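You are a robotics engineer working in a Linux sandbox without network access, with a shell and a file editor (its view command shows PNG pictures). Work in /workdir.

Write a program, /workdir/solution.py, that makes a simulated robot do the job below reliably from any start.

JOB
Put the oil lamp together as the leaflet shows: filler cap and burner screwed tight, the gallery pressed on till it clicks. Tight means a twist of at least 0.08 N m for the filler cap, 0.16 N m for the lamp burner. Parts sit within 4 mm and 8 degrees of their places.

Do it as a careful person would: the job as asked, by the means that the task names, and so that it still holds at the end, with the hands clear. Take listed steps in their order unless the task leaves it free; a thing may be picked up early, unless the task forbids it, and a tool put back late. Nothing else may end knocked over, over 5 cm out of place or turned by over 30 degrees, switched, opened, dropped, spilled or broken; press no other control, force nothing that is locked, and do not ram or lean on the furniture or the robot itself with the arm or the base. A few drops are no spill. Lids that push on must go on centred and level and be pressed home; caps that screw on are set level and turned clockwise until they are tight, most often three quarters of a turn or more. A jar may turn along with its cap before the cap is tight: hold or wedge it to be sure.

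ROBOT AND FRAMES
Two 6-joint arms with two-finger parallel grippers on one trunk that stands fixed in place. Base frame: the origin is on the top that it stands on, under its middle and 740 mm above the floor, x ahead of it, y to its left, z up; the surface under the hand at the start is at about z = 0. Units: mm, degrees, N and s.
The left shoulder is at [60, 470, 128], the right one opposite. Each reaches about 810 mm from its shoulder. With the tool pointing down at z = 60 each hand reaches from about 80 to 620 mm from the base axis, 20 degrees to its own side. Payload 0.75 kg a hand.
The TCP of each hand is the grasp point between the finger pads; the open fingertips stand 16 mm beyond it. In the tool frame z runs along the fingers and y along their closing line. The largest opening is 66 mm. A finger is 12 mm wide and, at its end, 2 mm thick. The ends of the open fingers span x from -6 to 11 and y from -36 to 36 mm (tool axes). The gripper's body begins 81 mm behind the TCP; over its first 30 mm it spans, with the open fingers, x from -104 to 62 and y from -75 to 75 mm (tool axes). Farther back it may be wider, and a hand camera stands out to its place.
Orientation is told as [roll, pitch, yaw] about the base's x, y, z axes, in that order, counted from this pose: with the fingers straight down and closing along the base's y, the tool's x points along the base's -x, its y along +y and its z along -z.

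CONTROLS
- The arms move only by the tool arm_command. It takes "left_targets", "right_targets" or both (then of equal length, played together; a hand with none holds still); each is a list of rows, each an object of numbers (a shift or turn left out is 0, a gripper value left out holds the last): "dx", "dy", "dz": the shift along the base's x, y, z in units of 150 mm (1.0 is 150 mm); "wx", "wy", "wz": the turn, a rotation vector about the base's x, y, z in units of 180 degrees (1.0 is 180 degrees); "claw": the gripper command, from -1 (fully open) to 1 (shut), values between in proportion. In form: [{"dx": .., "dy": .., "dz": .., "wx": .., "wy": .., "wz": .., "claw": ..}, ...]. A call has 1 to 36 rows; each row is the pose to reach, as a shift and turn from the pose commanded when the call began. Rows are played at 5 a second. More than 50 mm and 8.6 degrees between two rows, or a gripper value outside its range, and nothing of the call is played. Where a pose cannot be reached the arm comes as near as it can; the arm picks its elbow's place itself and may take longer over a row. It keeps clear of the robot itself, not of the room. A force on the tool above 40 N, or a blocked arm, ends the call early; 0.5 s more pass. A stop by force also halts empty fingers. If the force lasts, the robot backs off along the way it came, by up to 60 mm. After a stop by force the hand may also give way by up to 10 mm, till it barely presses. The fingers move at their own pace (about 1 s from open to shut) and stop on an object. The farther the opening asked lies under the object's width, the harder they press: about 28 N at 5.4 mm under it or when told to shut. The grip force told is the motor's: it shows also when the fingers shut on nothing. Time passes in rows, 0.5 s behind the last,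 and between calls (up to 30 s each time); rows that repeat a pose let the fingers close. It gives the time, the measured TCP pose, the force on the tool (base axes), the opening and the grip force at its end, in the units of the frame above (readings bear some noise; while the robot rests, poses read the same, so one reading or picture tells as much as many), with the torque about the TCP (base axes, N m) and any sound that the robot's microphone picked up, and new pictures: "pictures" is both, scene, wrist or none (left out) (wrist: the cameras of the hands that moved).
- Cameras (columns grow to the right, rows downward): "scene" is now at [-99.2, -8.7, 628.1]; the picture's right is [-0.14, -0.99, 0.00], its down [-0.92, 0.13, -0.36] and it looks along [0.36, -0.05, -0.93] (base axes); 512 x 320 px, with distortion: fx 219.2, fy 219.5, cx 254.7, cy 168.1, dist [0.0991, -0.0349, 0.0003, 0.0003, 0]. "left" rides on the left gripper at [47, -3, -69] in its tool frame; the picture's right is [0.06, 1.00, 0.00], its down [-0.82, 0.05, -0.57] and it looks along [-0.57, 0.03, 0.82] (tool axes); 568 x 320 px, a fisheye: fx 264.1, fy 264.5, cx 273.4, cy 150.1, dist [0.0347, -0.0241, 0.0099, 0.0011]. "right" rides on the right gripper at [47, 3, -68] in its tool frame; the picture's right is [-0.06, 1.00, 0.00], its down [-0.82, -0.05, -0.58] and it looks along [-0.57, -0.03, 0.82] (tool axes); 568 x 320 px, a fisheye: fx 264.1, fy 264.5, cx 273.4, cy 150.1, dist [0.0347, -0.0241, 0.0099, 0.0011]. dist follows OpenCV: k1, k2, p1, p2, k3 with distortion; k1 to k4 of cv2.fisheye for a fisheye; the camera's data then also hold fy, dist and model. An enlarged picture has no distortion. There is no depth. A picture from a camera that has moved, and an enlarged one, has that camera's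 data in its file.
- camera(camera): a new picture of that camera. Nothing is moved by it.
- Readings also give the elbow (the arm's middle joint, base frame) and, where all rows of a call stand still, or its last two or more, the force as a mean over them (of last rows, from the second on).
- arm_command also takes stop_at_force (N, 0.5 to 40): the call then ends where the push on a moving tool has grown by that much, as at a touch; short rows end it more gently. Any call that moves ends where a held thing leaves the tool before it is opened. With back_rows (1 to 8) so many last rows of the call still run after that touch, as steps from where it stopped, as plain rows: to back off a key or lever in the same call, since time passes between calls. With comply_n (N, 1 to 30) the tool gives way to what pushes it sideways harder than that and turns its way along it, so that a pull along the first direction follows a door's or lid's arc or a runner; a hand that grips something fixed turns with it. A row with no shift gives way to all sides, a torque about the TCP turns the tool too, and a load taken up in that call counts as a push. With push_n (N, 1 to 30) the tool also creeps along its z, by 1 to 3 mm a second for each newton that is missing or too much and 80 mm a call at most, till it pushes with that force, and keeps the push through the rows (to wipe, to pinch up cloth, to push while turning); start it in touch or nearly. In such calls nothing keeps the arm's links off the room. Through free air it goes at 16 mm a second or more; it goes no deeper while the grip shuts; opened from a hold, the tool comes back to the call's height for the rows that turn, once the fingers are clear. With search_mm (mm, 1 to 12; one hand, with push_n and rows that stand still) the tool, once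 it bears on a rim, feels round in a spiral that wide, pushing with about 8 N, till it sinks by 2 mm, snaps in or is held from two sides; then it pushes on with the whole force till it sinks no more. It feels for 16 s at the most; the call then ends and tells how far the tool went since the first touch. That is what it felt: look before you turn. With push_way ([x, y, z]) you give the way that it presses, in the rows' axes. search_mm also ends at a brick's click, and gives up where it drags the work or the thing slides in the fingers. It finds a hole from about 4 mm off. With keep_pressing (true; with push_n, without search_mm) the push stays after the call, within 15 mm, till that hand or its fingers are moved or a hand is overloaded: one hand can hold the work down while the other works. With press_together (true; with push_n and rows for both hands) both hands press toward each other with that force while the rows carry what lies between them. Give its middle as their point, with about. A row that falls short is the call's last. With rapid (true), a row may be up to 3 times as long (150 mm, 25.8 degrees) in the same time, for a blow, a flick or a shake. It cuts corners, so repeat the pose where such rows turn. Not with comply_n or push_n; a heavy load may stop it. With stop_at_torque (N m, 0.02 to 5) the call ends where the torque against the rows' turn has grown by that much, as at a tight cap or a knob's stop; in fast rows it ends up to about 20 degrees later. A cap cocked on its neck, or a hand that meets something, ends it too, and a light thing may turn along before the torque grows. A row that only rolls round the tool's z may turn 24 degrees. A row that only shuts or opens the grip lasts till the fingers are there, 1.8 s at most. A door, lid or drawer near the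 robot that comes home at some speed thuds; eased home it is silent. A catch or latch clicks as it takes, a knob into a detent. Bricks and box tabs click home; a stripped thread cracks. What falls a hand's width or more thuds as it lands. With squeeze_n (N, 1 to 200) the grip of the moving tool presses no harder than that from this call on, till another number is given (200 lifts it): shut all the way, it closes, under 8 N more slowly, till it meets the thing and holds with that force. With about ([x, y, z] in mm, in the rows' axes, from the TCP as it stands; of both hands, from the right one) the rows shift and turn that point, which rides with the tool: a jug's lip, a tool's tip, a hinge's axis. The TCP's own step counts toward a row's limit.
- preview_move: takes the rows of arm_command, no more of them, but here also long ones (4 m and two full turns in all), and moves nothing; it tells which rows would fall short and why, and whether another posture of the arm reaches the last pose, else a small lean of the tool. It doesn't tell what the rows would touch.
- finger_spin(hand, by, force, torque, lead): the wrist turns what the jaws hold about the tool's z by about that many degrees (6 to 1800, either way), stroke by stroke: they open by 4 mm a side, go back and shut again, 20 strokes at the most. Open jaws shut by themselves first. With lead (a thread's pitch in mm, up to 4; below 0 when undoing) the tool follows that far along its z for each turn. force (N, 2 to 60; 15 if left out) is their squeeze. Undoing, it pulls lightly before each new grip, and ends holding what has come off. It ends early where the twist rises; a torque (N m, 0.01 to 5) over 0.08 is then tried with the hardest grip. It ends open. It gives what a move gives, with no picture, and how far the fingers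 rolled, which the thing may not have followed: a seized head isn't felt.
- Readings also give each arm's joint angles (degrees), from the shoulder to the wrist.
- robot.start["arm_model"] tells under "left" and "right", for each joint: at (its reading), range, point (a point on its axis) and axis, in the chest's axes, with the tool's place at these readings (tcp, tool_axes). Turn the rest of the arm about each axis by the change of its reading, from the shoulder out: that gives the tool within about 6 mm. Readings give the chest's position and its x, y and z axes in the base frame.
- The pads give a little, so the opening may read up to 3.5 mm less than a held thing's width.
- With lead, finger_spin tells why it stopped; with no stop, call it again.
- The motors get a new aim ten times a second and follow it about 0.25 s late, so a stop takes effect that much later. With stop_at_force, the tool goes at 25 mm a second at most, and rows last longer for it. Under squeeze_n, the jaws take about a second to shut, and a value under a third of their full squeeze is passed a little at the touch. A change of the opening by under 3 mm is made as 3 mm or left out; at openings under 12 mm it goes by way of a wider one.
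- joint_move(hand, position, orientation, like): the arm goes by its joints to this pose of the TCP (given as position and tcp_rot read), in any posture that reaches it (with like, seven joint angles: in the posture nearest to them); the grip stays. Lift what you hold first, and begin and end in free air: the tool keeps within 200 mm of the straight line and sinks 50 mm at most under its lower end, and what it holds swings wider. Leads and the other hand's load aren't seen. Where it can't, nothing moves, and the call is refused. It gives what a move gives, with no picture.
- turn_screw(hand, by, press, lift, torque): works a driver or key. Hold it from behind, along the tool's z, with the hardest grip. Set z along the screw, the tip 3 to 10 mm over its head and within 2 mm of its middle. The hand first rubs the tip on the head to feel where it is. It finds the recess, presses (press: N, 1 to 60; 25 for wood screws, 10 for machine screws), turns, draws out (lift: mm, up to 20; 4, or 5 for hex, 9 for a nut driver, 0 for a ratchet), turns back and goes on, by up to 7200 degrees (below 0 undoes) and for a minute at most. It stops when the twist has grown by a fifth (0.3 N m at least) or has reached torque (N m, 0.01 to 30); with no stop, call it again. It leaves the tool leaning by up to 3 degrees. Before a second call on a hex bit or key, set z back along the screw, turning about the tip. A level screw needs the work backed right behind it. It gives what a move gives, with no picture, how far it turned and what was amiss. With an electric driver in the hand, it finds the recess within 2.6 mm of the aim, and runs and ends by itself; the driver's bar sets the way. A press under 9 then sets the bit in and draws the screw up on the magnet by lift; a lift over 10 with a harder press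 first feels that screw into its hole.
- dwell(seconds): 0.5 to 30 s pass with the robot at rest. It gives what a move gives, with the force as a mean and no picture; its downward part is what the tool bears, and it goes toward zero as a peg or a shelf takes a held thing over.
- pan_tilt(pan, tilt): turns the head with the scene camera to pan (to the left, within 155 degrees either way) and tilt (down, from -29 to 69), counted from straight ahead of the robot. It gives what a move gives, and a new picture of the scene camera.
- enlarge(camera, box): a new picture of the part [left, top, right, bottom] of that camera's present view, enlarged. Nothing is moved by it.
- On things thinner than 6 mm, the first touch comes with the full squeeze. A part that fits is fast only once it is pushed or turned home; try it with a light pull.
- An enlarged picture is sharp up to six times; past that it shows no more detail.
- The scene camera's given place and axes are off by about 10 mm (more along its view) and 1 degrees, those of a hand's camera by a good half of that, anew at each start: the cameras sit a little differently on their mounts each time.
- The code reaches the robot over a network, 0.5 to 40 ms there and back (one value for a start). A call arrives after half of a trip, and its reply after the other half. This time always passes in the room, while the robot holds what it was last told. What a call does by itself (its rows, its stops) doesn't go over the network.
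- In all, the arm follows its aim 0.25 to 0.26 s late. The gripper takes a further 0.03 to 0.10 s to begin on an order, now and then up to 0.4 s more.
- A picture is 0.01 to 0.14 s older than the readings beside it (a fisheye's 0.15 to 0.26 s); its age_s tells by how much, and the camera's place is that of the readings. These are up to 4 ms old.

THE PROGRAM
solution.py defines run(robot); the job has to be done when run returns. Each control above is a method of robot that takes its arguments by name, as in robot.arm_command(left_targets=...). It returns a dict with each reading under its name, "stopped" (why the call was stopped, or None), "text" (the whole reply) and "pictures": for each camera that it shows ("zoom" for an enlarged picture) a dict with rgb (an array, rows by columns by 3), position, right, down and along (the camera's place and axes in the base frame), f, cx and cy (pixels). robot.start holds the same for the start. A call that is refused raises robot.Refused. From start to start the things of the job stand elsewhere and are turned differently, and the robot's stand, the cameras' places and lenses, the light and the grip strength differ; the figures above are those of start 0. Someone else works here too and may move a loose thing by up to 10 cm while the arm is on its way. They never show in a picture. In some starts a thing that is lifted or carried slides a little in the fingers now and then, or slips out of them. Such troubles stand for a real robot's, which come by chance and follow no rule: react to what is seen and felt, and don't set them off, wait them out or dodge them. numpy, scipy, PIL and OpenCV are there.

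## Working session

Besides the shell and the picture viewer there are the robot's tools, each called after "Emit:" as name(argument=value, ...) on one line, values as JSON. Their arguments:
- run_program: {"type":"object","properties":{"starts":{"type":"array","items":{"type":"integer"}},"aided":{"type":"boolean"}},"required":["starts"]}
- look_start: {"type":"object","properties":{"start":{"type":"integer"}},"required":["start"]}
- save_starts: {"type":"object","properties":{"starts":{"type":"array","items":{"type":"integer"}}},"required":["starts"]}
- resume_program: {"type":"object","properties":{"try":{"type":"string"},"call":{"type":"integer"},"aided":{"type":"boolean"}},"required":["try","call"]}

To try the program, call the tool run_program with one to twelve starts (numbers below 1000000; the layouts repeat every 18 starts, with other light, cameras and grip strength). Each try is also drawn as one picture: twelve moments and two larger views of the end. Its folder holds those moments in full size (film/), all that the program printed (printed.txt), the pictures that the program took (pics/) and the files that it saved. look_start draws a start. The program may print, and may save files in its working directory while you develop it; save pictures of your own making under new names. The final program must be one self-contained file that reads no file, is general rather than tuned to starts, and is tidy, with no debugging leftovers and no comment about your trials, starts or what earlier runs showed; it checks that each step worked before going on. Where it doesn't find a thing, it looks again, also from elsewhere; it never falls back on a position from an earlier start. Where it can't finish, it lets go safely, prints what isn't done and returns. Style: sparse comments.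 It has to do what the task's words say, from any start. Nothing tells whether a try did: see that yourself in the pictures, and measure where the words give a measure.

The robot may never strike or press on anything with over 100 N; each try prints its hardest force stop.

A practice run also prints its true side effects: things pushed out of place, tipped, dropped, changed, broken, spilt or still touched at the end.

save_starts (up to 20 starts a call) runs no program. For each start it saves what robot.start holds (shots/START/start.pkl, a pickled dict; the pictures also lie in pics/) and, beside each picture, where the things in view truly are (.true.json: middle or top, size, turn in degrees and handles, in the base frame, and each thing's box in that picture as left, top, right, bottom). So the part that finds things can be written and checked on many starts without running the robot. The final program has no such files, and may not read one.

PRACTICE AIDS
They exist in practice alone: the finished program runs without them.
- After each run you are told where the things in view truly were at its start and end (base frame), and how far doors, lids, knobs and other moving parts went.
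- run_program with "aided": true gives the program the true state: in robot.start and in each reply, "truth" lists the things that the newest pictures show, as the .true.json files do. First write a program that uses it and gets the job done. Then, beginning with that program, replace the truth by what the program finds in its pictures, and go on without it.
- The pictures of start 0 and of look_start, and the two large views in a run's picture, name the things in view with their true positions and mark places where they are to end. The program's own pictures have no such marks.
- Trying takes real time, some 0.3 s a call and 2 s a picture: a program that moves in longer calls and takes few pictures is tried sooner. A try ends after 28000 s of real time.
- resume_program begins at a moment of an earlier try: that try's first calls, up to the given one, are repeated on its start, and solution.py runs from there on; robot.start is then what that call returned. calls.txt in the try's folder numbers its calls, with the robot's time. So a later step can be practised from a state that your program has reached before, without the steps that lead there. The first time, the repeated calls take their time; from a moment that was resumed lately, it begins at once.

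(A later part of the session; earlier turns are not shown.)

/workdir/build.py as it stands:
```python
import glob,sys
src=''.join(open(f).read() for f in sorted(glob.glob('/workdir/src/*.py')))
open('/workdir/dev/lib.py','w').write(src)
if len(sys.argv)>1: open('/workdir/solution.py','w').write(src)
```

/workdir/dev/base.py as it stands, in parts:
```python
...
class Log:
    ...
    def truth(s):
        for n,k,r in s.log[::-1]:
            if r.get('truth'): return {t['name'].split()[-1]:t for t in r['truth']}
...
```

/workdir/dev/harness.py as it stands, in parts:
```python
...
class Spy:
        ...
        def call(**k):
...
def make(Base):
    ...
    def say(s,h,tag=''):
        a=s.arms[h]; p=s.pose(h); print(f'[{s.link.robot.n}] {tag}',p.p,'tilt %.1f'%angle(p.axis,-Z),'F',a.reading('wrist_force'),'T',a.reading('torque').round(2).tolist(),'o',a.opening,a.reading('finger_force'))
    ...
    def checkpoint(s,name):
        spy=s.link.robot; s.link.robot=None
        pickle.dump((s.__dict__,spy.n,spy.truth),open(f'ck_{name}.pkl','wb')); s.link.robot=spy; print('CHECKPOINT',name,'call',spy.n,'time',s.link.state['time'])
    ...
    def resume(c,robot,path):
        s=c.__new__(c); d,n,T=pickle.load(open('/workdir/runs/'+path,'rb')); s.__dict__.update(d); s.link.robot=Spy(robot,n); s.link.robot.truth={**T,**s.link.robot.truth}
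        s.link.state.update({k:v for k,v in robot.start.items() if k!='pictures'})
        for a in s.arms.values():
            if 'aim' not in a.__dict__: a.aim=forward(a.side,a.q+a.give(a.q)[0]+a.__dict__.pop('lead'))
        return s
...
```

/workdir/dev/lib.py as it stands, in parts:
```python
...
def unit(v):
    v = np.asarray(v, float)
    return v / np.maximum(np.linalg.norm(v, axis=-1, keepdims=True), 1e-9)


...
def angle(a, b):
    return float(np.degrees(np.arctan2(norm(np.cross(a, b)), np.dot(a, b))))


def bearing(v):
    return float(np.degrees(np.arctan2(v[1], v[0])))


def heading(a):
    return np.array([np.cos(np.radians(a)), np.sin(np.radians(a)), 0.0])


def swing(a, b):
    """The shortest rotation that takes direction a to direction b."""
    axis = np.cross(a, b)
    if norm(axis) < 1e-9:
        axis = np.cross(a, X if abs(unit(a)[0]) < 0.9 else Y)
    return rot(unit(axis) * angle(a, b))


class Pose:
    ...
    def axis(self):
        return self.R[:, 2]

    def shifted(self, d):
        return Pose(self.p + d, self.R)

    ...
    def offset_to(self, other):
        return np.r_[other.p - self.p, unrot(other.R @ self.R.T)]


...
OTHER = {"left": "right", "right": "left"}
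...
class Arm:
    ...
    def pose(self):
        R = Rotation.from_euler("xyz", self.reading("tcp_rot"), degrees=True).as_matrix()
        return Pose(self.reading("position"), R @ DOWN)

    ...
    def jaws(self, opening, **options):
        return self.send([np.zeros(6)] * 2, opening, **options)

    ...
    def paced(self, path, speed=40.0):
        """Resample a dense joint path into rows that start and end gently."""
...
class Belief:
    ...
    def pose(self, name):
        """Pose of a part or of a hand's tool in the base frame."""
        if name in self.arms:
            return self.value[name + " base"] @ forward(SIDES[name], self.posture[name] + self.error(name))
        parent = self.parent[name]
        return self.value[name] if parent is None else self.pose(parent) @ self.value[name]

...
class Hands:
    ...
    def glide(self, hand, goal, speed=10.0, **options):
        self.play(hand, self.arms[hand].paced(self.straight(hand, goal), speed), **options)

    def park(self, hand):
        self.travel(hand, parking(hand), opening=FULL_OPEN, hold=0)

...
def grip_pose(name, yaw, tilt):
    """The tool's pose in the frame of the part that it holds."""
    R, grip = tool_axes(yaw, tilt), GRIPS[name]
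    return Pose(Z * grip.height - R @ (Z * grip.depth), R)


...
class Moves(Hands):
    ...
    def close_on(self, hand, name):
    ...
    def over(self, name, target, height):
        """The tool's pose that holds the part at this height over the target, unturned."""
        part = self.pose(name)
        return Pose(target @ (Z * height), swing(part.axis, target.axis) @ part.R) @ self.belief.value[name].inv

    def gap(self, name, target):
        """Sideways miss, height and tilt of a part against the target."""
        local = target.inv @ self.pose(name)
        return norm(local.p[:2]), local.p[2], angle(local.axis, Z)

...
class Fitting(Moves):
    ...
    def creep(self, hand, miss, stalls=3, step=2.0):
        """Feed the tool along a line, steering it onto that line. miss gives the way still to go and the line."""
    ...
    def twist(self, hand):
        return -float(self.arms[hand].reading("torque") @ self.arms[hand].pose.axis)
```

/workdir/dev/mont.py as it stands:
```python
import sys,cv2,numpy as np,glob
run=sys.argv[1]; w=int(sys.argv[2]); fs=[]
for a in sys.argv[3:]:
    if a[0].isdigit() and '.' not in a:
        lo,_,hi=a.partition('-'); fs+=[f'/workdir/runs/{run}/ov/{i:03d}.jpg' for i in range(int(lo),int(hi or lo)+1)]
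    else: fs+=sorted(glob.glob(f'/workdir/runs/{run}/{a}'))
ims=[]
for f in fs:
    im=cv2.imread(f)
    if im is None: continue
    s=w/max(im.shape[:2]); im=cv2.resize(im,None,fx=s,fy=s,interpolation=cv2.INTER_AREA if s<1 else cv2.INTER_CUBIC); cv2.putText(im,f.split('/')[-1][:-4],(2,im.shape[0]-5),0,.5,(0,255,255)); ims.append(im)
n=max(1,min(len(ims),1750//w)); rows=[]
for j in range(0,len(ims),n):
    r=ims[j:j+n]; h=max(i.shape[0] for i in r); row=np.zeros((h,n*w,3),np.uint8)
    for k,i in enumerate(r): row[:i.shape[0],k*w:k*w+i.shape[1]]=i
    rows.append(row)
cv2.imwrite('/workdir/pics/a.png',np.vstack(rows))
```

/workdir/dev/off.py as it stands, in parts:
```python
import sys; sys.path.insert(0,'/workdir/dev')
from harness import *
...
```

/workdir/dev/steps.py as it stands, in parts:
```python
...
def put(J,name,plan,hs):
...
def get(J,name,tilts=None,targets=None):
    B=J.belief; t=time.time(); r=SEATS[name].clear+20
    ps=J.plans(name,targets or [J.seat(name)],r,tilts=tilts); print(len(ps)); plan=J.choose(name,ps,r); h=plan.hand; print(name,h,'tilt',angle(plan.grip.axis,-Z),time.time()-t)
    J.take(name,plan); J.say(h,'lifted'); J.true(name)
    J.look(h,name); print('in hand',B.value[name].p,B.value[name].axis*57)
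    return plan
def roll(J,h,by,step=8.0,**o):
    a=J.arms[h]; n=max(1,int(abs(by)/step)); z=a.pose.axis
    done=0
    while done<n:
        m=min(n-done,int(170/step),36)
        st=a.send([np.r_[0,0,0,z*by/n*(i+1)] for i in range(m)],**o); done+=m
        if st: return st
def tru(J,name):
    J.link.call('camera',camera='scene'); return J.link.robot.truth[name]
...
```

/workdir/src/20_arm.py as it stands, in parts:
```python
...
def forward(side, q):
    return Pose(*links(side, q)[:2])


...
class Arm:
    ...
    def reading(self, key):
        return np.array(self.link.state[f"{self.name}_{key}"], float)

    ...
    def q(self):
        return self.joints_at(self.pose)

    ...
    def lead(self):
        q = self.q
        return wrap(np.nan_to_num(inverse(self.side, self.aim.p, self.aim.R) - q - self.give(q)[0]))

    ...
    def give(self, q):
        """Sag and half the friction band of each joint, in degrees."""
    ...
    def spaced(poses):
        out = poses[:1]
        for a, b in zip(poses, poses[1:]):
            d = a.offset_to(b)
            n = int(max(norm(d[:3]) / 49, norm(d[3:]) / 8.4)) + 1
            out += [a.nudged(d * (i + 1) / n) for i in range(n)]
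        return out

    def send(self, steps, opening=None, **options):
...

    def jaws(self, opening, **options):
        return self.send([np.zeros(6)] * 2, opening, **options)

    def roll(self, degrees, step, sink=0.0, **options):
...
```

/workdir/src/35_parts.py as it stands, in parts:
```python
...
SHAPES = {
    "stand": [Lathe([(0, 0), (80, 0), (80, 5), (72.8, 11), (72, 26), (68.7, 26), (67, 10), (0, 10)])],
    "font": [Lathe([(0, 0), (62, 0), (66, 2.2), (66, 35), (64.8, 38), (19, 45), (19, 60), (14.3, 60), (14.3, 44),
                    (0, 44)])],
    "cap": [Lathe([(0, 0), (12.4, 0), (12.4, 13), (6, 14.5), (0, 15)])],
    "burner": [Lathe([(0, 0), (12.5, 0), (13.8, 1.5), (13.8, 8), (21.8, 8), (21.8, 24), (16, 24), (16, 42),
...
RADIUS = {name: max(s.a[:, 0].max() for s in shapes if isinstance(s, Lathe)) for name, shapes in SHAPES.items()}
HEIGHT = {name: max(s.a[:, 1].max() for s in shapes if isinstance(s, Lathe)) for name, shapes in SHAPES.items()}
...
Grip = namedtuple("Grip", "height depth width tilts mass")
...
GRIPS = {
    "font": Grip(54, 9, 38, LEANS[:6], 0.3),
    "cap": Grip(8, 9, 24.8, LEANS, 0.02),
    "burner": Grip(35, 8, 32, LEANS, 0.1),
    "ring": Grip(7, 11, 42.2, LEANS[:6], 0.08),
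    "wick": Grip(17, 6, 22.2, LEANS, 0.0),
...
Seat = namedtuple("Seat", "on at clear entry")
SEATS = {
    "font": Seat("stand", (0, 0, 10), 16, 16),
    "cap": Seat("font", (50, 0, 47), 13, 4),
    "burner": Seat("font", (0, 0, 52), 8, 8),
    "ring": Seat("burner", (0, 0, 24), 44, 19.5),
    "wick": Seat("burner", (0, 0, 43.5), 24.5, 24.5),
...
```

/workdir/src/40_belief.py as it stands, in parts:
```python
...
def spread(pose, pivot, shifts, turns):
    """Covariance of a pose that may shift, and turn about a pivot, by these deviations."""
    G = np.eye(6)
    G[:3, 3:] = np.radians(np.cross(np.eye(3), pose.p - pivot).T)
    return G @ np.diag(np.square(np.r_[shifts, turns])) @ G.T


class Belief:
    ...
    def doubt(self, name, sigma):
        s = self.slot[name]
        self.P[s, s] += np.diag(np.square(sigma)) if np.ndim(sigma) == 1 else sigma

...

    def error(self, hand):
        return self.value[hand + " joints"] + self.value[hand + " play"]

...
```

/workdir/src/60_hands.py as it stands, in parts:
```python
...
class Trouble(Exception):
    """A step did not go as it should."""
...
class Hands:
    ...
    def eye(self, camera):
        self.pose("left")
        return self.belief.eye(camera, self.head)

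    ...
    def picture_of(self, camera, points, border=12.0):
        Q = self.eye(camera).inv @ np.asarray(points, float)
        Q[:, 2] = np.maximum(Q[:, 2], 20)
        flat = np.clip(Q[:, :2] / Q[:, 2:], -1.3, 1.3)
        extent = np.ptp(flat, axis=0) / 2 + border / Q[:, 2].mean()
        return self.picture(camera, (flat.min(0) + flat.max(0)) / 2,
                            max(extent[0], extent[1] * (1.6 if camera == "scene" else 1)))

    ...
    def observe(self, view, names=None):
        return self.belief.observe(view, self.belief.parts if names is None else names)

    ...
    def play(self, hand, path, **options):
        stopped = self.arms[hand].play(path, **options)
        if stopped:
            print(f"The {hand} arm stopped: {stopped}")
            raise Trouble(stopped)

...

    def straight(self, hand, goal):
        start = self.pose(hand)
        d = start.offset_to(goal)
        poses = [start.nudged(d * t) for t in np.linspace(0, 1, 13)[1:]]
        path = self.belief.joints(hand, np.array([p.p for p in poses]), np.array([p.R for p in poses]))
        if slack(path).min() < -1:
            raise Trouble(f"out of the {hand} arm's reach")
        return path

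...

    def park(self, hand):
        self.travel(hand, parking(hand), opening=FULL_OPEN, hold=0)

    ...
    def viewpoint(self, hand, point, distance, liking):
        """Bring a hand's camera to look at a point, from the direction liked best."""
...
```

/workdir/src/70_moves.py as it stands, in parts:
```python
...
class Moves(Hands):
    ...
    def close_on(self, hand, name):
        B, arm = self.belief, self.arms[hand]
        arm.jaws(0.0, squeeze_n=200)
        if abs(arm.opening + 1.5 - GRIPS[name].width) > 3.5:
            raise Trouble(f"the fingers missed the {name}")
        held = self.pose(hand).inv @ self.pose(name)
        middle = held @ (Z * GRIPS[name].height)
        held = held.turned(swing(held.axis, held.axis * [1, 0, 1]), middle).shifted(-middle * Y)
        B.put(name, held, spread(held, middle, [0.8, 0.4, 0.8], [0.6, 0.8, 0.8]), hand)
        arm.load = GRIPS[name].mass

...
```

View /workdir/pics/a.png

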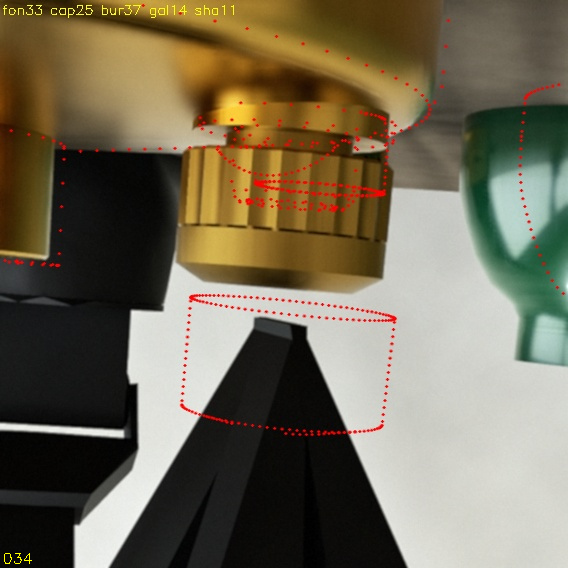

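```bash
cd /workdir; cat > solution.py <<'EOF'
import sys; sys.path.insert(0,'/workdir/dev')
from steps import *
def run(robot):
    J=make(Fitting).resume(robot,'022_start0/ck_cap280.pkl'); B=J.belief
    h='right'; a=J.arms[h]; n='cap'
    a.jaws(34); B.put('cap',Pose((50,0,47)),[.3,.3,1,.1,.1,.1],'font'); J.glide(h,J.pose(h).shifted(Z*25),5); J.say(h)
    def test():
      for step in (20,8):
        out=[]
        for i in range(2):
            for d in (140,-140):
                a.roll(d,step); out.append(a.pose.p.copy())
        print(step,*out)
    test()
    J.park('left'); test()
    out=[]
    for i in range(3):
        a.jaws(0); out.append(a.pose.p.copy()); a.jaws(34); out.append(a.pose.p.copy())
    print(*out)
    out=[]
    for i in range(3):
        J.link.call('dwell',seconds=1); out.append(a.pose.p.copy());  a.roll(20,5); out.append(a.pose.p.copy())
    print(*out)
EOF
```

```text
(no output)
```

Emit:
resume_program(try="022_start0", call=98, aided=true)

```text
start 0: the program ran to its end; ended at 224 s after 31 calls; force stops 0; side effects: none; picture: runs/024_start0/film.png
truly, at the start (base frame, mm): iron lamp stand middle [244.0, -6.0, 13.0], turned -98.0 degrees; brass lamp font middle [114.0, 200.0, 30.0], turned -25.0 degrees; shade ring middle [308.0, 244.0, 6.0], turned -100.0 degrees; round wick middle [99.0, -141.0, 13.0], turned -26.0 degrees; flame spreader middle [379.0, -199.0, 16.0], turned 174.0 degrees; glass chimney middle [92.0, -231.0, 75.0], turned -21.0 degrees; green lamp shade middle [352.0, -330.0, 44.0], turned 121.0 degrees; filler cap middle [367.0, -88.0, 8.0], turned 21.0 degrees; lamp burner middle [235.0, -176.0, 14.0], turned 160.0 degrees; chimney gallery middle [212.0, -393.0, 14.0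], turned -97.0 degrees; drilled block middle [383.0, 80.0, 10.0], turned -90.0 degrees; oil lamp leaflet middle [554.0, 183.0, 133.0], turned -94.0 degrees
truly, at the end (base frame, mm): iron lamp stand middle [244.0, -7.0, 13.0], turned -98.0 degrees; brass lamp font middle [243.0, -7.0, 40.0], turned 1.0 degrees; shade ring middle [308.0, 244.0, 6.0], turned -100.0 degrees; round wick middle [99.0, -141.0, 13.0], turned -26.0 degrees; flame spreader middle [379.0, -199.0, 16.0], turned 174.0 degrees; glass chimney middle [92.0, -231.0, 75.0], turned -21.0 degrees; green lamp shade middle [325.0, -389.0, 44.0], turned 121.0 degrees; filler cap middle [293.0, -6.0, 65.0], turned 112.0 degrees; lamp burner middle [235.0, -176.0, 14.0], turned 160.0 degrees; chimney gallery middle [212.0, -393.0, 14.0], turned -97.0 degrees; drilled block middle [383.0, 80.0, 10.0], turned -90.0 degrees; oil lamp leaflet middle [554.0, 183.0, 133.0], turned -94.0 degrees
[100]  [292.4  -8.9  91.2] tilt 0.7 F [ 0.  -0.6 -5. ] T [0.17, -0.08, -0.01] o 33.6 0.1
20 [298.2 -15.7  95.9] [297.5 -15.2  97. ] [298.3 -15.4  98.5] [297.7 -15.3 100.4]
8 [298.2 -14.6  99.1] [297.6 -14.9 100.5] [298.5 -14.9  99.5] [298.2 -14.9 102.1]
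20 [298.9 -14.6 102.1] [297.4 -15.4 102.7] [298.4 -14.9 101.9] [297.9 -15.7 102.5]
8 [298.5 -15.4 102.7] [298.2 -16.  102.9] [298.9 -15.2 104.2] [298.2 -15.4 103.5]
[297.6 -15.3 104.8] [298.  -15.4 105. ] [298.4 -15.4 105.2] [297.8 -15.8 105.6] [298.6 -14.3 105.5] [298.2 -14.4 105.6]
[298.2 -14.5 105.7] [298.6 -14.4 105.8] [298.3 -14.2 106. ] [298.3 -14.7 104.5] [298.2 -14.9 104.4] [298.4 -15.7 104.6]
```

```bash
cd /workdir; python3 - <<'EOF'
s=open('src/20_arm.py').read()
s=s.replace('''    def jaws(self, opening, **options):
        return self.send([np.zeros(6)] * 2, opening, **options)
''','''    def settle(self, opening=None, press=0.0, **options):
        """Take the lead off the joints, so that they do not creep on; press is how far down to aim instead."""
        aim = forward(self.side, self.q + self.give(self.q)[0]).shifted(-press * Z)
        poses = self.spaced([self.aim, aim])[1:] + [aim] * (opening is not None)
        return self.send([self.aim.offset_to(pose) for pose in poses], opening, **options)
''')
open('src/20_arm.py','w').write(s)
s=open('src/70_moves.py').read()
s=s.replace("arm.jaws(","arm.settle(")
open('src/70_moves.py','w').write(s)
EOF
python3 build.py
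cat > solution.py <<'EOF'
import sys; sys.path.insert(0,'/workdir/dev')
from steps import *
def run(robot):
    J=make(Fitting).resume(robot,'021_start0/ck_capin.pkl'); B=J.belief
    h='right'; a=J.arms[h]; n='cap'; tot=0
    a.settle(press=8)
    for s in range(5):
      for i in range(8):
        q0=a.q[5]; a.roll(30,6); tot+=a.q[5]-q0; T=J.twist(h); t=tru(J,'cap'); f=J.link.robot.truth['font']
        if s>1 or i%4==3: print('%.0f'%tot,'lead %.1f'%a.lead[5],'T %.2f'%T,'cap',t['yaw'],t['foot_top_z'],'font',f['yaw'],f['foot_top_z'],'st',J.link.robot.truth['stand']['yaw'],a.pose.p,a.reading('wrist_force')[2])
      a.settle(34); a.roll(-120,20); a.roll(-120,20); p=a.pose.p; a.settle(0); a.settle(press=8); print('regrip',p,a.pose.p,a.opening)
EOF
```

```text
(no output)
```

Emit:
resume_program(try="021_start0", call=91, aided=true)

```text
start 0: the program ran to its end; ended at 232 s after 106 calls; force stops 0; side effects: none; picture: runs/025_start0/film.png
truly, at the start (base frame, mm): iron lamp stand middle [244.0, -6.0, 13.0], turned -98.0 degrees; brass lamp font middle [114.0, 200.0, 30.0], turned -25.0 degrees; shade ring middle [308.0, 244.0, 6.0], turned -100.0 degrees; round wick middle [99.0, -141.0, 13.0], turned -26.0 degrees; flame spreader middle [379.0, -199.0, 16.0], turned 174.0 degrees; glass chimney middle [92.0, -231.0, 75.0], turned -21.0 degrees; green lamp shade middle [352.0, -330.0, 44.0], turned 121.0 degrees; filler cap middle [367.0, -88.0, 8.0], turned 21.0 degrees; lamp burner middle [235.0, -176.0, 14.0], turned 160.0 degrees; chimney gallery middle [212.0, -393.0, 14.0], turned -97.0 degrees; drilled block middle [383.0, 80.0, 10.0], turned -90.0 degrees; oil lamp leaflet middle [554.0, 183.0, 133.0], turned -94.0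 degrees
truly, at the end (base frame, mm): iron lamp stand middle [244.0, -3.0, 13.0], turned -98.0 degrees; brass lamp font middle [243.0, -4.0, 40.0], turned 17.0 degrees; shade ring middle [308.0, 244.0, 6.0], turned -100.0 degrees; round wick middle [99.0, -141.0, 13.0], turned -26.0 degrees; flame spreader middle [379.0, -199.0, 16.0], turned 174.0 degrees; glass chimney middle [92.0, -231.0, 75.0], turned -21.0 degrees; green lamp shade middle [325.0, -389.0, 44.0], turned 121.0 degrees; filler cap middle [291.0, 11.0, 62.0], turned 147.0 degrees; lamp burner middle [235.0, -176.0, 14.0], turned 160.0 degrees; chimney gallery middle [212.0, -393.0, 14.0], turned -97.0 degrees; drilled block middle [383.0, 80.0, 10.0], turned -90.0 degrees; oil lamp leaflet middle [554.0, 183.0, 133.0], turned -94.0 degrees
0, 70.0] st -98.0 [299.3 -12.7  69.7] 2.1
568 lead 1.4 T 0.38 cap -172.0 [56.0, 71.0] font 2.0 [10.0, 70.0] st -98.0 [299.4 -13.2  69.4] 9.5
599 lead 0.9 T 0.11 cap 170.0 [56.0, 71.0] font 1.0 [10.0, 70.0] st -98.0 [298.5 -13.7  69.6] 3.7
629 lead 0.4 T 0.09 cap 141.0 [56.0, 72.0] font 1.0 [10.0, 72.0] st -98.0 [297.8 -12.6  69.7] 2.3
659 lead 0.8 T 0.15 cap 113.0 [56.0, 72.0] font 1.0 [9.0, 75.0] st -98.0 [298.3 -11.8  70.4] 7.0
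688 lead 1.1 T 0.26 cap 83.0 [57.0, 73.0] font 1.0 [9.0, 74.0] st -98.0 [298.4 -11.3  71.6] 7.9
719 lead 0.8 T 0.15 cap 51.0 [57.0, 73.0] font 0.0 [9.0, 74.0] st -98.0 [298.7 -10.7  71.9] 8.4
regrip [299.4 -11.   71.2] [299.6 -11.   71.1] 24.3
748 lead 0.3 T 0.09 cap 21.0 [55.0, 71.0] font 2.0 [10.0, 70.0] st -98.0 [299.7 -10.7  70.7] 8.5
778 lead 0.1 T 0.05 cap -10.0 [55.0, 70.0] font 2.0 [10.0, 70.0] st -98.0 [300.  -10.5  70.1] 2.4
808 lead 0.4 T 0.08 cap -40.0 [55.0, 70.0] font 2.0 [10.0, 70.0] st -98.0 [300.1 -10.7  69.8] 1.8
838 lead 0.3 T 0.05 cap -70.0 [55.0, 70.0] font 1.0 [10.0, 70.0] st -98.0 [300.  -11.2  70. ] 4.3
868 lead 0.3 T -0.02 cap -99.0 [55.0, 71.0] font 1.0 [9.0, 73.0] st -98.0 [300.7 -11.4  70. ] 2.5
898 lead 1.0 T 0.15 cap -127.0 [55.0, 71.0] font 1.0 [9.0, 74.0] st -98.0 [300.9 -11.6  70. ] 8.3
928 lead 1.1 T 0.19 cap -146.0 [55.0, 70.0] font 1.0 [10.0, 70.0] st -98.0 [302.6 -12.7  69.8] 9.5
958 lead 0.7 T 0.13 cap -177.0 [55.0, 70.0] font 2.0 [10.0, 70.0] st -98.0 [302.2 -13.5  69.4] 9.8
regrip [302.2 -12.8  70.3] [303.9 -11.5  69.4] 23.4
987 lead 0.3 T 0.09 cap 145.0 [55.0, 70.0] font 2.0 [10.0, 70.0] st -98.0 [306.7 -13.8  68.3] 2.4
   >> 179 arm_command stopped in row 5 (right hand): the held thing left the tool; the commanded pose is now the measured one
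1013 lead 0.0 T -0.01 cap 134.0 [54.0, 69.0] font 12.0 [10.0, 70.0] st -98.0 [309.9 -15.1  66.9] 1.0
1043 lead -0.2 T 0.02 cap 138.0 [54.0, 69.0] font 14.0 [10.0, 70.0] st -98.0 [310.9 -16.2  66.8] -0.7
1074 lead -0.7 T -0.01 cap 138.0 [54.0, 69.0] font 14.0 [10.0, 70.0] st -98.0 [310.4 -16.2  69.6] -0.6
1104 lead -0.8 T -0.01 cap 138.0 [54.0, 69.0] font 14.0 [10.0, 70.0] st -98.0 [310.2 -15.6  71.8] 1.1
1133 lead -0.4 T 0.04 cap 138.0 [54.0, 69.0] font 14.0 [10.0, 70.0] st -98.0 [309.4 -15.4  72.1] -1.4
1163 lead 0.3 T 0.03 cap 148.0 [55.0, 70.0] font 18.0 [10.0, 70.0] st -98.0 [308.6 -15.8  72.2] 0.9
1193 lead 0.4 T 0.02 cap 148.0 [55.0, 70.0] font 18.0 [10.0, 70.0] st -98.0 [308.9 -15.9  72.1] 1.2
regrip [310.1 -13.5  82.2] [310.9 -10.   89.3] 0.0
```

```bash
cd /workdir; cat runs/025_start0/printed.txt | head -24
```

```text
119 lead 0.6 T 0.06 cap -88.0 [58.0, 73.0] font -1.0 [10.0, 70.0] st -98.0 [299.1 -14.2  75.1] 2.1
240 lead 0.2 T 0.03 cap 150.0 [58.0, 73.0] font 0.0 [10.0, 70.0] st -98.0 [299.7 -15.   74.3] 5.1
regrip [300.3 -14.9  73.7] [300.3 -14.7  73.6] 23.7
360 lead 0.1 T 0.08 cap 31.0 [57.0, 72.0] font 1.0 [10.0, 71.0] st -98.0 [298.9 -14.6  72.4] 2.5
480 lead 0.2 T 0.08 cap -87.0 [57.0, 73.0] font 1.0 [10.0, 72.0] st -98.0 [298.8 -12.7  71.6] 3.6
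regrip [299.  -12.6  70.1] [299.4 -12.7  69.9] 24.0
509 lead 0.2 T 0.04 cap -116.0 [56.0, 71.0] font 2.0 [10.0, 70.0] st -98.0 [299.3 -12.6  69.8] 6.9
539 lead 0.5 T 0.07 cap -146.0 [56.0, 71.0] font 2.0 [10.0, 70.0] st -98.0 [299.3 -12.7  69.7] 2.1
568 lead 1.4 T 0.38 cap -172.0 [56.0, 71.0] font 2.0 [10.0, 70.0] st -98.0 [299.4 -13.2  69.4] 9.5
599 lead 0.9 T 0.11 cap 170.0 [56.0, 71.0] font 1.0 [10.0, 70.0] st -98.0 [298.5 -13.7  69.6] 3.7
629 lead 0.4 T 0.09 cap 141.0 [56.0, 72.0] font 1.0 [10.0, 72.0] st -98.0 [297.8 -12.6  69.7] 2.3
659 lead 0.8 T 0.15 cap 113.0 [56.0, 72.0] font 1.0 [9.0, 75.0] st -98.0 [298.3 -11.8  70.4] 7.0
688 lead 1.1 T 0.26 cap 83.0 [57.0, 73.0] font 1.0 [9.0, 74.0] st -98.0 [298.4 -11.3  71.6] 7.9
719 lead 0.8 T 0.15 cap 51.0 [57.0, 73.0] font 0.0 [9.0, 74.0] st -98.0 [298.7 -10.7  71.9] 8.4
regrip [299.4 -11.   71.2] [299.6 -11.   71.1] 24.3
748 lead 0.3 T 0.09 cap 21.0 [55.0, 71.0] font 2.0 [10.0, 70.0] st -98.0 [299.7 -10.7  70.7] 8.5
778 lead 0.1 T 0.05 cap -10.0 [55.0, 70.0] font 2.0 [10.0, 70.0] st -98.0 [300.  -10.5  70.1] 2.4
808 lead 0.4 T 0.08 cap -40.0 [55.0, 70.0] font 2.0 [10.0, 70.0] st -98.0 [300.1 -10.7  69.8] 1.8
838 lead 0.3 T 0.05 cap -70.0 [55.0, 70.0] font 1.0 [10.0, 70.0] st -98.0 [300.  -11.2  70. ] 4.3
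868 lead 0.3 T -0.02 cap -99.0 [55.0, 71.0] font 1.0 [9.0, 73.0] st -98.0 [300.7 -11.4  70. ] 2.5
898 lead 1.0 T 0.15 cap -127.0 [55.0, 71.0] font 1.0 [9.0, 74.0] st -98.0 [300.9 -11.6  70. ] 8.3
928 lead 1.1 T 0.19 cap -146.0 [55.0, 70.0] font 1.0 [10.0, 70.0] st -98.0 [302.6 -12.7  69.8] 9.5
958 lead 0.7 T 0.13 cap -177.0 [55.0, 70.0] font 2.0 [10.0, 70.0] st -98.0 [302.2 -13.5  69.4] 9.8
regrip [302.2 -12.8  70.3] [303.9 -11.5  69.4] 23.4
```

```bash
cd /workdir; grep -h -B2 -A1 finger_spin runs/01*/calls.log | cut -c1-520 | head -30
```

```text
   ov29 right f1106 sta96 fon77 cap39
72 camera {'camera': 'scene'} 
73 finger_spin {'hand': 'right', 'by': 540, 'force': 20, 'torque': 0.12, 'lead': 2.0} 160.5 [299.2, -13.7, 71.0] [-0.3, -3.1, -110.4] F [-2.8, -1.9, 0.8] T [0.16, -0.07, 0.05] o 24.0 17.8 ['fingers rolled: 273.0', 'strokes: 5', 'stopped: the arm has no room for the strokes']
74 camera {'camera': 'scene'} 
75 finger_spin {'hand': 'right', 'by': 540, 'force': 20, 'torque': 0.12, 'lead': 2.0} 187.3 [298.9, -15.1, 70.1] [-1.0, -3.0, -113.4] F [1.0, 6.6, 1.2] T [-0.22, -0.09, 0.03] o 24.0 17.9 ['fingers rolled: 3.0', 'strokes: 3', 'stopped: the arm has no room for the strokes']
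76 camera {'camera': 'scene'} 
```

```bash
cd /workdir; python3 - <<'EOF'
s=open('src/35_parts.py').read()
s=s.replace('"cap": Grip(8, 9, 24.8','"cap": Grip(9, 10.5, 24.8').replace('Seat("font", (50, 0, 47), 13, 4)','Seat("font", (50, 0, 43), 17, 8)')
open('src/35_parts.py','w').write(s)
s=open('src/60_hands.py').read()
s=s.replace('''    def park(self, hand):''','''    def creep(self, hand, goal, line, point=(0, 0, 0), stalls=3):
        """Feed the tool along a line in small steps, steering a point of it. Returns how far it stayed short."""
        arm, stalled, before = self.arms[hand], 0, np.inf
        while True:
            tool = self.pose(hand)
            miss = goal @ point - tool @ point
            ahead = miss @ line
            stalled = stalled + 1 if before - ahead < 0.4 else 0
            if ahead < 0.8 or stalled == stalls:
                return ahead
            turn = 0.4 * tool.offset_to(goal)[3:].clip(-1, 1)
            shift = 0.6 * (miss - ahead * line).clip(-2, 2) + line * (2.0 if ahead > 3 else 1.5)
            if arm.send([np.r_[shift - np.cross(np.radians(turn), tool.R @ point), turn]]):
                raise Trouble(f"the {hand} hand met something")
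            before = ahead

    def approach(self, hand, goal, line, run_up, **options):
        """Come up to a pose along a line, with the play of the joints taken up first."""
        start = goal.shifted(-line * run_up)
        sideways = unit(np.cross(Z, start.p - self.arms[hand].shoulder))
        arm = self.arms[hand]
        first = start.shifted(sideways * 4 - line * 10)
        path = np.vstack([self.straight(hand, first), self.straight(hand, start.shifted(sideways), first)])
        self.play(hand, arm.paced(path, 6), **options)

    def park(self, hand):''')
s=s.replace('''    def straight(self, hand, goal):
        start = self.pose(hand)
''','''    def straight(self, hand, goal, start=None):
        start = start or self.pose(hand)
''')
open('src/60_hands.py','w').write(s)
EOF
cat > src/75_fit.py <<'EOF'


# ---------------------------------------------------------------- fitting and screwing

class Fitting(Moves):
    def lower(self, hand, name, height, **options):
        """Lower a held part along its seat's axis. Returns the height over the seat at which it stopped."""
        seat = self.seat(name)
        goal = self.over(name, seat, height)
        return height + self.creep(hand, goal, -seat.axis, self.belief.value[name].p, **options)

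    def look_at_joint(self, camera, name):
        """Enlarge the place where a part meets its seat."""
        B, part, seat = self.belief, self.pose(name), self.seat(name)
        radius = 30 if name == "ring" else RADIUS[name]
        rim = np.array([radius * heading(a) for a in range(0, 360, 30)])
        points = np.vstack([part @ rim, part @ (rim + Z * min(HEIGHT[name], 60)), seat @ (rim - Z * 5)])
        B.doubt("font", [0.4, 0.4, 0, 0, 0, 0.3])
        if B.parent[name] in self.arms:
            held = B.value[name]
            B.doubt(name, spread(held, held @ (Z * GRIPS[name].height), [0.8, 0.2, 0.8], [0.4, 1.2, 0.4]))
        return self.observe(self.picture_of(camera, points, 14), [n for n in B.parts if n == name or B.on_lamp(n)])

    def watch(self, hand, name):
        """Bring the free hand to see the joint from the side that the working hand's camera judges worst."""
        other, point = OTHER[hand], self.seat(name) @ (Z * (SEATS[name].entry + 8))
        ray = unit((point - self.eye(hand).p) * [1, 1, 0])
        return self.viewpoint(other, point, 140 + RADIUS[name], lambda s: s[:, 2] + np.abs(np.cross(s, ray)[:, 2]))

    def twist(self, hand):
        return -float(self.arms[hand].reading("torque") @ self.arms[hand].pose.axis)

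    def release(self, hand, name):
        """Let go of a part that sits on its seat."""
        local = self.pose(SEATS[name].on).inv @ self.pose(name)
        self.arms[hand].settle(GRIPS[name].width + 12)
        self.arms[hand].load = 0.0
        at = np.r_[SEATS[name].at[:2], local.p[2]]
        self.belief.put(name, Pose(at, swing(local.axis, Z) @ local.R), [0.2, 0.2, 1, 0.3, 0.3, 1], SEATS[name].on)

    def regrip(self, hand, name, back):
        """Open, turn back, and take the part again on its axis."""
        arm = self.arms[hand]
        self.release(hand, name)
        for _ in range(2):
            arm.roll(-back / 2, 20)
        tool = self.pose(hand)
        grip = self.pose(name).inv @ tool
        grip = grip_pose(name, bearing(-grip.R[:, 0]), 0)
        self.approach(hand, self.pose(name) @ grip, -Z, 10)
        self.look_at_joint(hand, name)
        self.creep(hand, self.pose(name) @ grip, -Z)
        self.close_on(hand, name)
EOF
python3 - <<'EOF'
s=open('/workdir/src/40_belief.py').read()
s=s.replace('''    def error(self, hand):''','''    def on_lamp(self, name):
        return name == "stand" or (self.parent.get(name) in SHAPES and self.on_lamp(self.parent[name]))

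    def error(self, hand):''')
open('/workdir/src/40_belief.py','w').write(s)
EOF
python3 build.py
cat > solution.py <<'EOF'
import sys; sys.path.insert(0,'/workdir/dev')
from steps import *
def run(robot):
    J=make(Fitting).resume(robot,'021_start0/ck_capin.pkl'); B=J.belief
    h='right'; a=J.arms[h]; n='cap'; tot=0
    a.settle(press=4)
    for s in range(5):
      for i in range(8):
        q0=a.q[5]; st=a.roll(30,6,stop_at_torque=.2); tot+=a.q[5]-q0; T=J.twist(h); t=tru(J,'cap'); f=J.link.robot.truth['font']
        if s>2 or i%4==3 or T>.1: print('%.0f'%tot,'lead %.1f'%a.lead[5],'T %.2f'%T,'cap',t['yaw'],t['foot_top_z'],'font',f['yaw'],f['foot_top_z'],a.pose.p,a.reading('wrist_force')[2])
        if st: break
      if s==2: J.checkpoint('cap720')
      J.look_at_joint('left',n)
      J.regrip(h,n,a.q[5]+115); a.settle(press=4); print('regrip',a.pose.p,B.value[n].p,'%.1f'%angle(J.pose(h).axis,-Z),a.opening,np.array(J.gap(n,J.seat(n))))
EOF
```

```text
(no output)
```

Emit:
resume_program(try="021_start0", call=91, aided=true)

```text
start 0: the program crashed; ended at 261 s after 139 calls; force stops 0; side effects: lamp filler is still touched; picture: runs/026_start0/film.png
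truly, at the start (base frame, mm): iron lamp stand middle [244.0, -6.0, 13.0], turned -98.0 degrees; brass lamp font middle [114.0, 200.0, 30.0], turned -25.0 degrees; shade ring middle [308.0, 244.0, 6.0], turned -100.0 degrees; round wick middle [99.0, -141.0, 13.0], turned -26.0 degrees; flame spreader middle [379.0, -199.0, 16.0], turned 174.0 degrees; glass chimney middle [92.0, -231.0, 75.0], turned -21.0 degrees; green lamp shade middle [352.0, -330.0, 44.0], turned 121.0 degrees; filler cap middle [367.0, -88.0, 8.0], turned 21.0 degrees; lamp burner middle [235.0, -176.0, 14.0], turned 160.0 degrees; chimney gallery middle [212.0, -393.0, 14.0], turned -97.0 degrees; drilled block middle [383.0, 80.0, 10.0], turned -90.0 degrees; oil lamp leaflet middle [554.0, 183.0, 133.0], turned -94.0 degrees
truly, at the end (base frame, mm): iron lamp stand middle [231.0, -5.0, 13.0], turned -98.0 degrees; brass lamp font middle [231.0, -4.0, 40.0], turned -5.0 degrees; shade ring middle [308.0, 244.0, 6.0], turned -100.0 degrees; round wick middle [99.0, -141.0, 13.0], turned -26.0 degrees; flame spreader middle [379.0, -199.0, 16.0], turned 174.0 degrees; glass chimney middle [92.0, -231.0, 75.0], turned -21.0 degrees; green lamp shade middle [325.0, -389.0, 44.0], turned 121.0 degrees; filler cap middle [281.0, -8.0, 62.0], turned 31.0 degrees; lamp burner middle [235.0, -176.0, 14.0], turned 160.0 degrees; chimney gallery middle [212.0, -393.0, 14.0], turned -97.0 degrees; drilled block middle [383.0, 80.0, 10.0], turned -90.0 degrees; oil lamp leaflet middle [554.0, 183.0, 133.0], turned -94.0 degrees
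 [10.0, 70.0] [298.9 -12.8  75.5] 0.5
CHECKPOINT cap720 call 162 time 200.1
regrip [300.2 -12.9  76.5] [-0.3  0.  18.9] 0.3 23.7 [0.4 2.5 0.1]
748 lead 0.5 T 0.01 cap 3.0 [55.0, 70.0] font 1.0 [10.0, 70.0] [300.1 -13.2  76.4] 7.2
778 lead 0.7 T 0.05 cap -27.0 [55.0, 71.0] font 1.0 [10.0, 71.0] [299.9 -13.3  76.5] 0.0
808 lead 0.6 T 0.03 cap -57.0 [55.0, 70.0] font 1.0 [10.0, 71.0] [299.8 -13.2  76.3] 1.0
838 lead 0.5 T 0.01 cap -87.0 [55.0, 70.0] font 1.0 [10.0, 71.0] [299.6 -13.1  75.8] 5.7
868 lead 0.8 T 0.03 cap -117.0 [55.0, 70.0] font 1.0 [10.0, 71.0] [299.4 -12.9  75.7] 5.0
898 lead 0.7 T 0.04 cap -147.0 [55.0, 70.0] font 1.0 [10.0, 70.0] [299.1 -12.6  75.5] 2.6
928 lead 0.6 T 0.06 cap -177.0 [55.0, 70.0] font 1.0 [10.0, 71.0] [299.1 -12.4  75.6] 0.8
959 lead 0.4 T 0.02 cap 152.0 [55.0, 70.0] font 0.0 [10.0, 71.0] [299.3 -12.7  75.4] 0.2
regrip [300.8 -12.6  74.5] [-0.1  0.  17.8] 0.2 23.7 [0.2 1.3 0.2]
988 lead 0.7 T 0.04 cap 124.0 [54.0, 70.0] font 1.0 [10.0, 70.0] [300.8 -13.   74.4] 8.8
1018 lead 0.5 T 0.09 cap 93.0 [54.0, 69.0] font 1.0 [10.0, 71.0] [300.5 -13.1  74.5] 2.3
1048 lead 0.5 T 0.06 cap 63.0 [54.0, 69.0] font 2.0 [10.0, 71.0] [300.  -13.2  74.3] 10.0
1077 lead 1.6 T 0.28 cap 35.0 [54.0, 69.0] font 1.0 [10.0, 71.0] [299.3 -13.2  74.4] 0.9
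1108 lead 1.1 T 0.19 cap 31.0 [54.0, 69.0] font -3.0 [10.0, 70.0] [301.8 -13.9  74.2] 6.2
1137 lead 1.6 T 0.30 cap 31.0 [54.0, 69.0] font -3.0 [10.0, 70.0] [306.2 -16.3  74. ] 4.9
1168 lead 0.7 T -0.01 cap 36.0 [54.0, 69.0] font 1.0 [10.0, 70.0] [310.3 -18.9  73.9] -0.6
   >> 218 arm_command stopped in row 1 (right hand): the held thing left the tool; the commanded pose is now the measured one
1169 lead 0.0 T -0.02 cap 38.0 [54.0, 69.0] font 2.0 [10.0, 70.0] [309.  -17.7  74.1] 2.4
Traceback (most recent call last):
  File "solution.py", line 14, in run
    J.regrip(h,n,a.q[5]+115); a.settle(press=4); print('regrip',a.pose.p,B.value[n].p,'%.1f'%angle(J.pose(h).axis,-Z),a.opening,np.array(J.gap(n,J.seat(n))))
    ~~~~~~~~^^^^^^^^^^^^^^^^
  File "/workdir/dev/lib.py", line 1298, in regrip
    self.close_on(hand, name)
    ~~~~~~~~~~~~~^^^^^^^^^^^^
  File "/workdir/dev/lib.py", line 1207, in close_on
    raise Trouble(f"the fingers missed the {name}")
lib.Trouble: the fingers missed the cap
```

```bash
cd /workdir; cat runs/026_start0/printed.txt | head -14; python3 dev/mont.py 026_start0 340 'ov/*.jpg'
```

```text
120 lead 0.3 T 0.05 cap -87.0 [58.0, 73.0] font 0.0 [10.0, 70.0] [299.4 -13.8  75.7] 7.8
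240 lead 0.3 T 0.03 cap 151.0 [58.0, 73.0] font 1.0 [10.0, 70.0] [299.1 -14.1  74.8] -1.0
regrip [298.2 -13.8  78.6] [ 2.   0.  19.3] 0.5 23.7 [1.8 4.5 0.4]
359 lead 0.4 T 0.05 cap 31.0 [57.0, 72.0] font -1.0 [10.0, 70.0] [298.1 -13.7  77.9] 7.2
479 lead 0.1 T 0.04 cap -89.0 [57.0, 72.0] font 0.0 [10.0, 71.0] [298.4 -13.8  77.6] 0.2
regrip [298.9 -13.2  76.7] [ 0.3  0.  18.1] 0.2 24.0 [0.5 3.3 0. ]
599 lead 0.5 T 0.08 cap 152.0 [56.0, 71.0] font 1.0 [10.0, 71.0] [299.3 -13.2  76.2] 8.9
719 lead 0.4 T 0.04 cap 32.0 [56.0, 71.0] font 0.0 [10.0, 70.0] [298.9 -12.8  75.5] 0.5
CHECKPOINT cap720 call 162 time 200.1
regrip [300.2 -12.9  76.5] [-0.3  0.  18.9] 0.3 23.7 [0.4 2.5 0.1]
748 lead 0.5 T 0.01 cap 3.0 [55.0, 70.0] font 1.0 [10.0, 70.0] [300.1 -13.2  76.4] 7.2
778 lead 0.7 T 0.05 cap -27.0 [55.0, 71.0] font 1.0 [10.0, 71.0] [299.9 -13.3  76.5] 0.0
808 lead 0.6 T 0.03 cap -57.0 [55.0, 70.0] font 1.0 [10.0, 71.0] [299.8 -13.2  76.3] 1.0
838 lead 0.5 T 0.01 cap -87.0 [55.0, 70.0] font 1.0 [10.0, 71.0] [299.6 -13.1  75.8] 5.7
```

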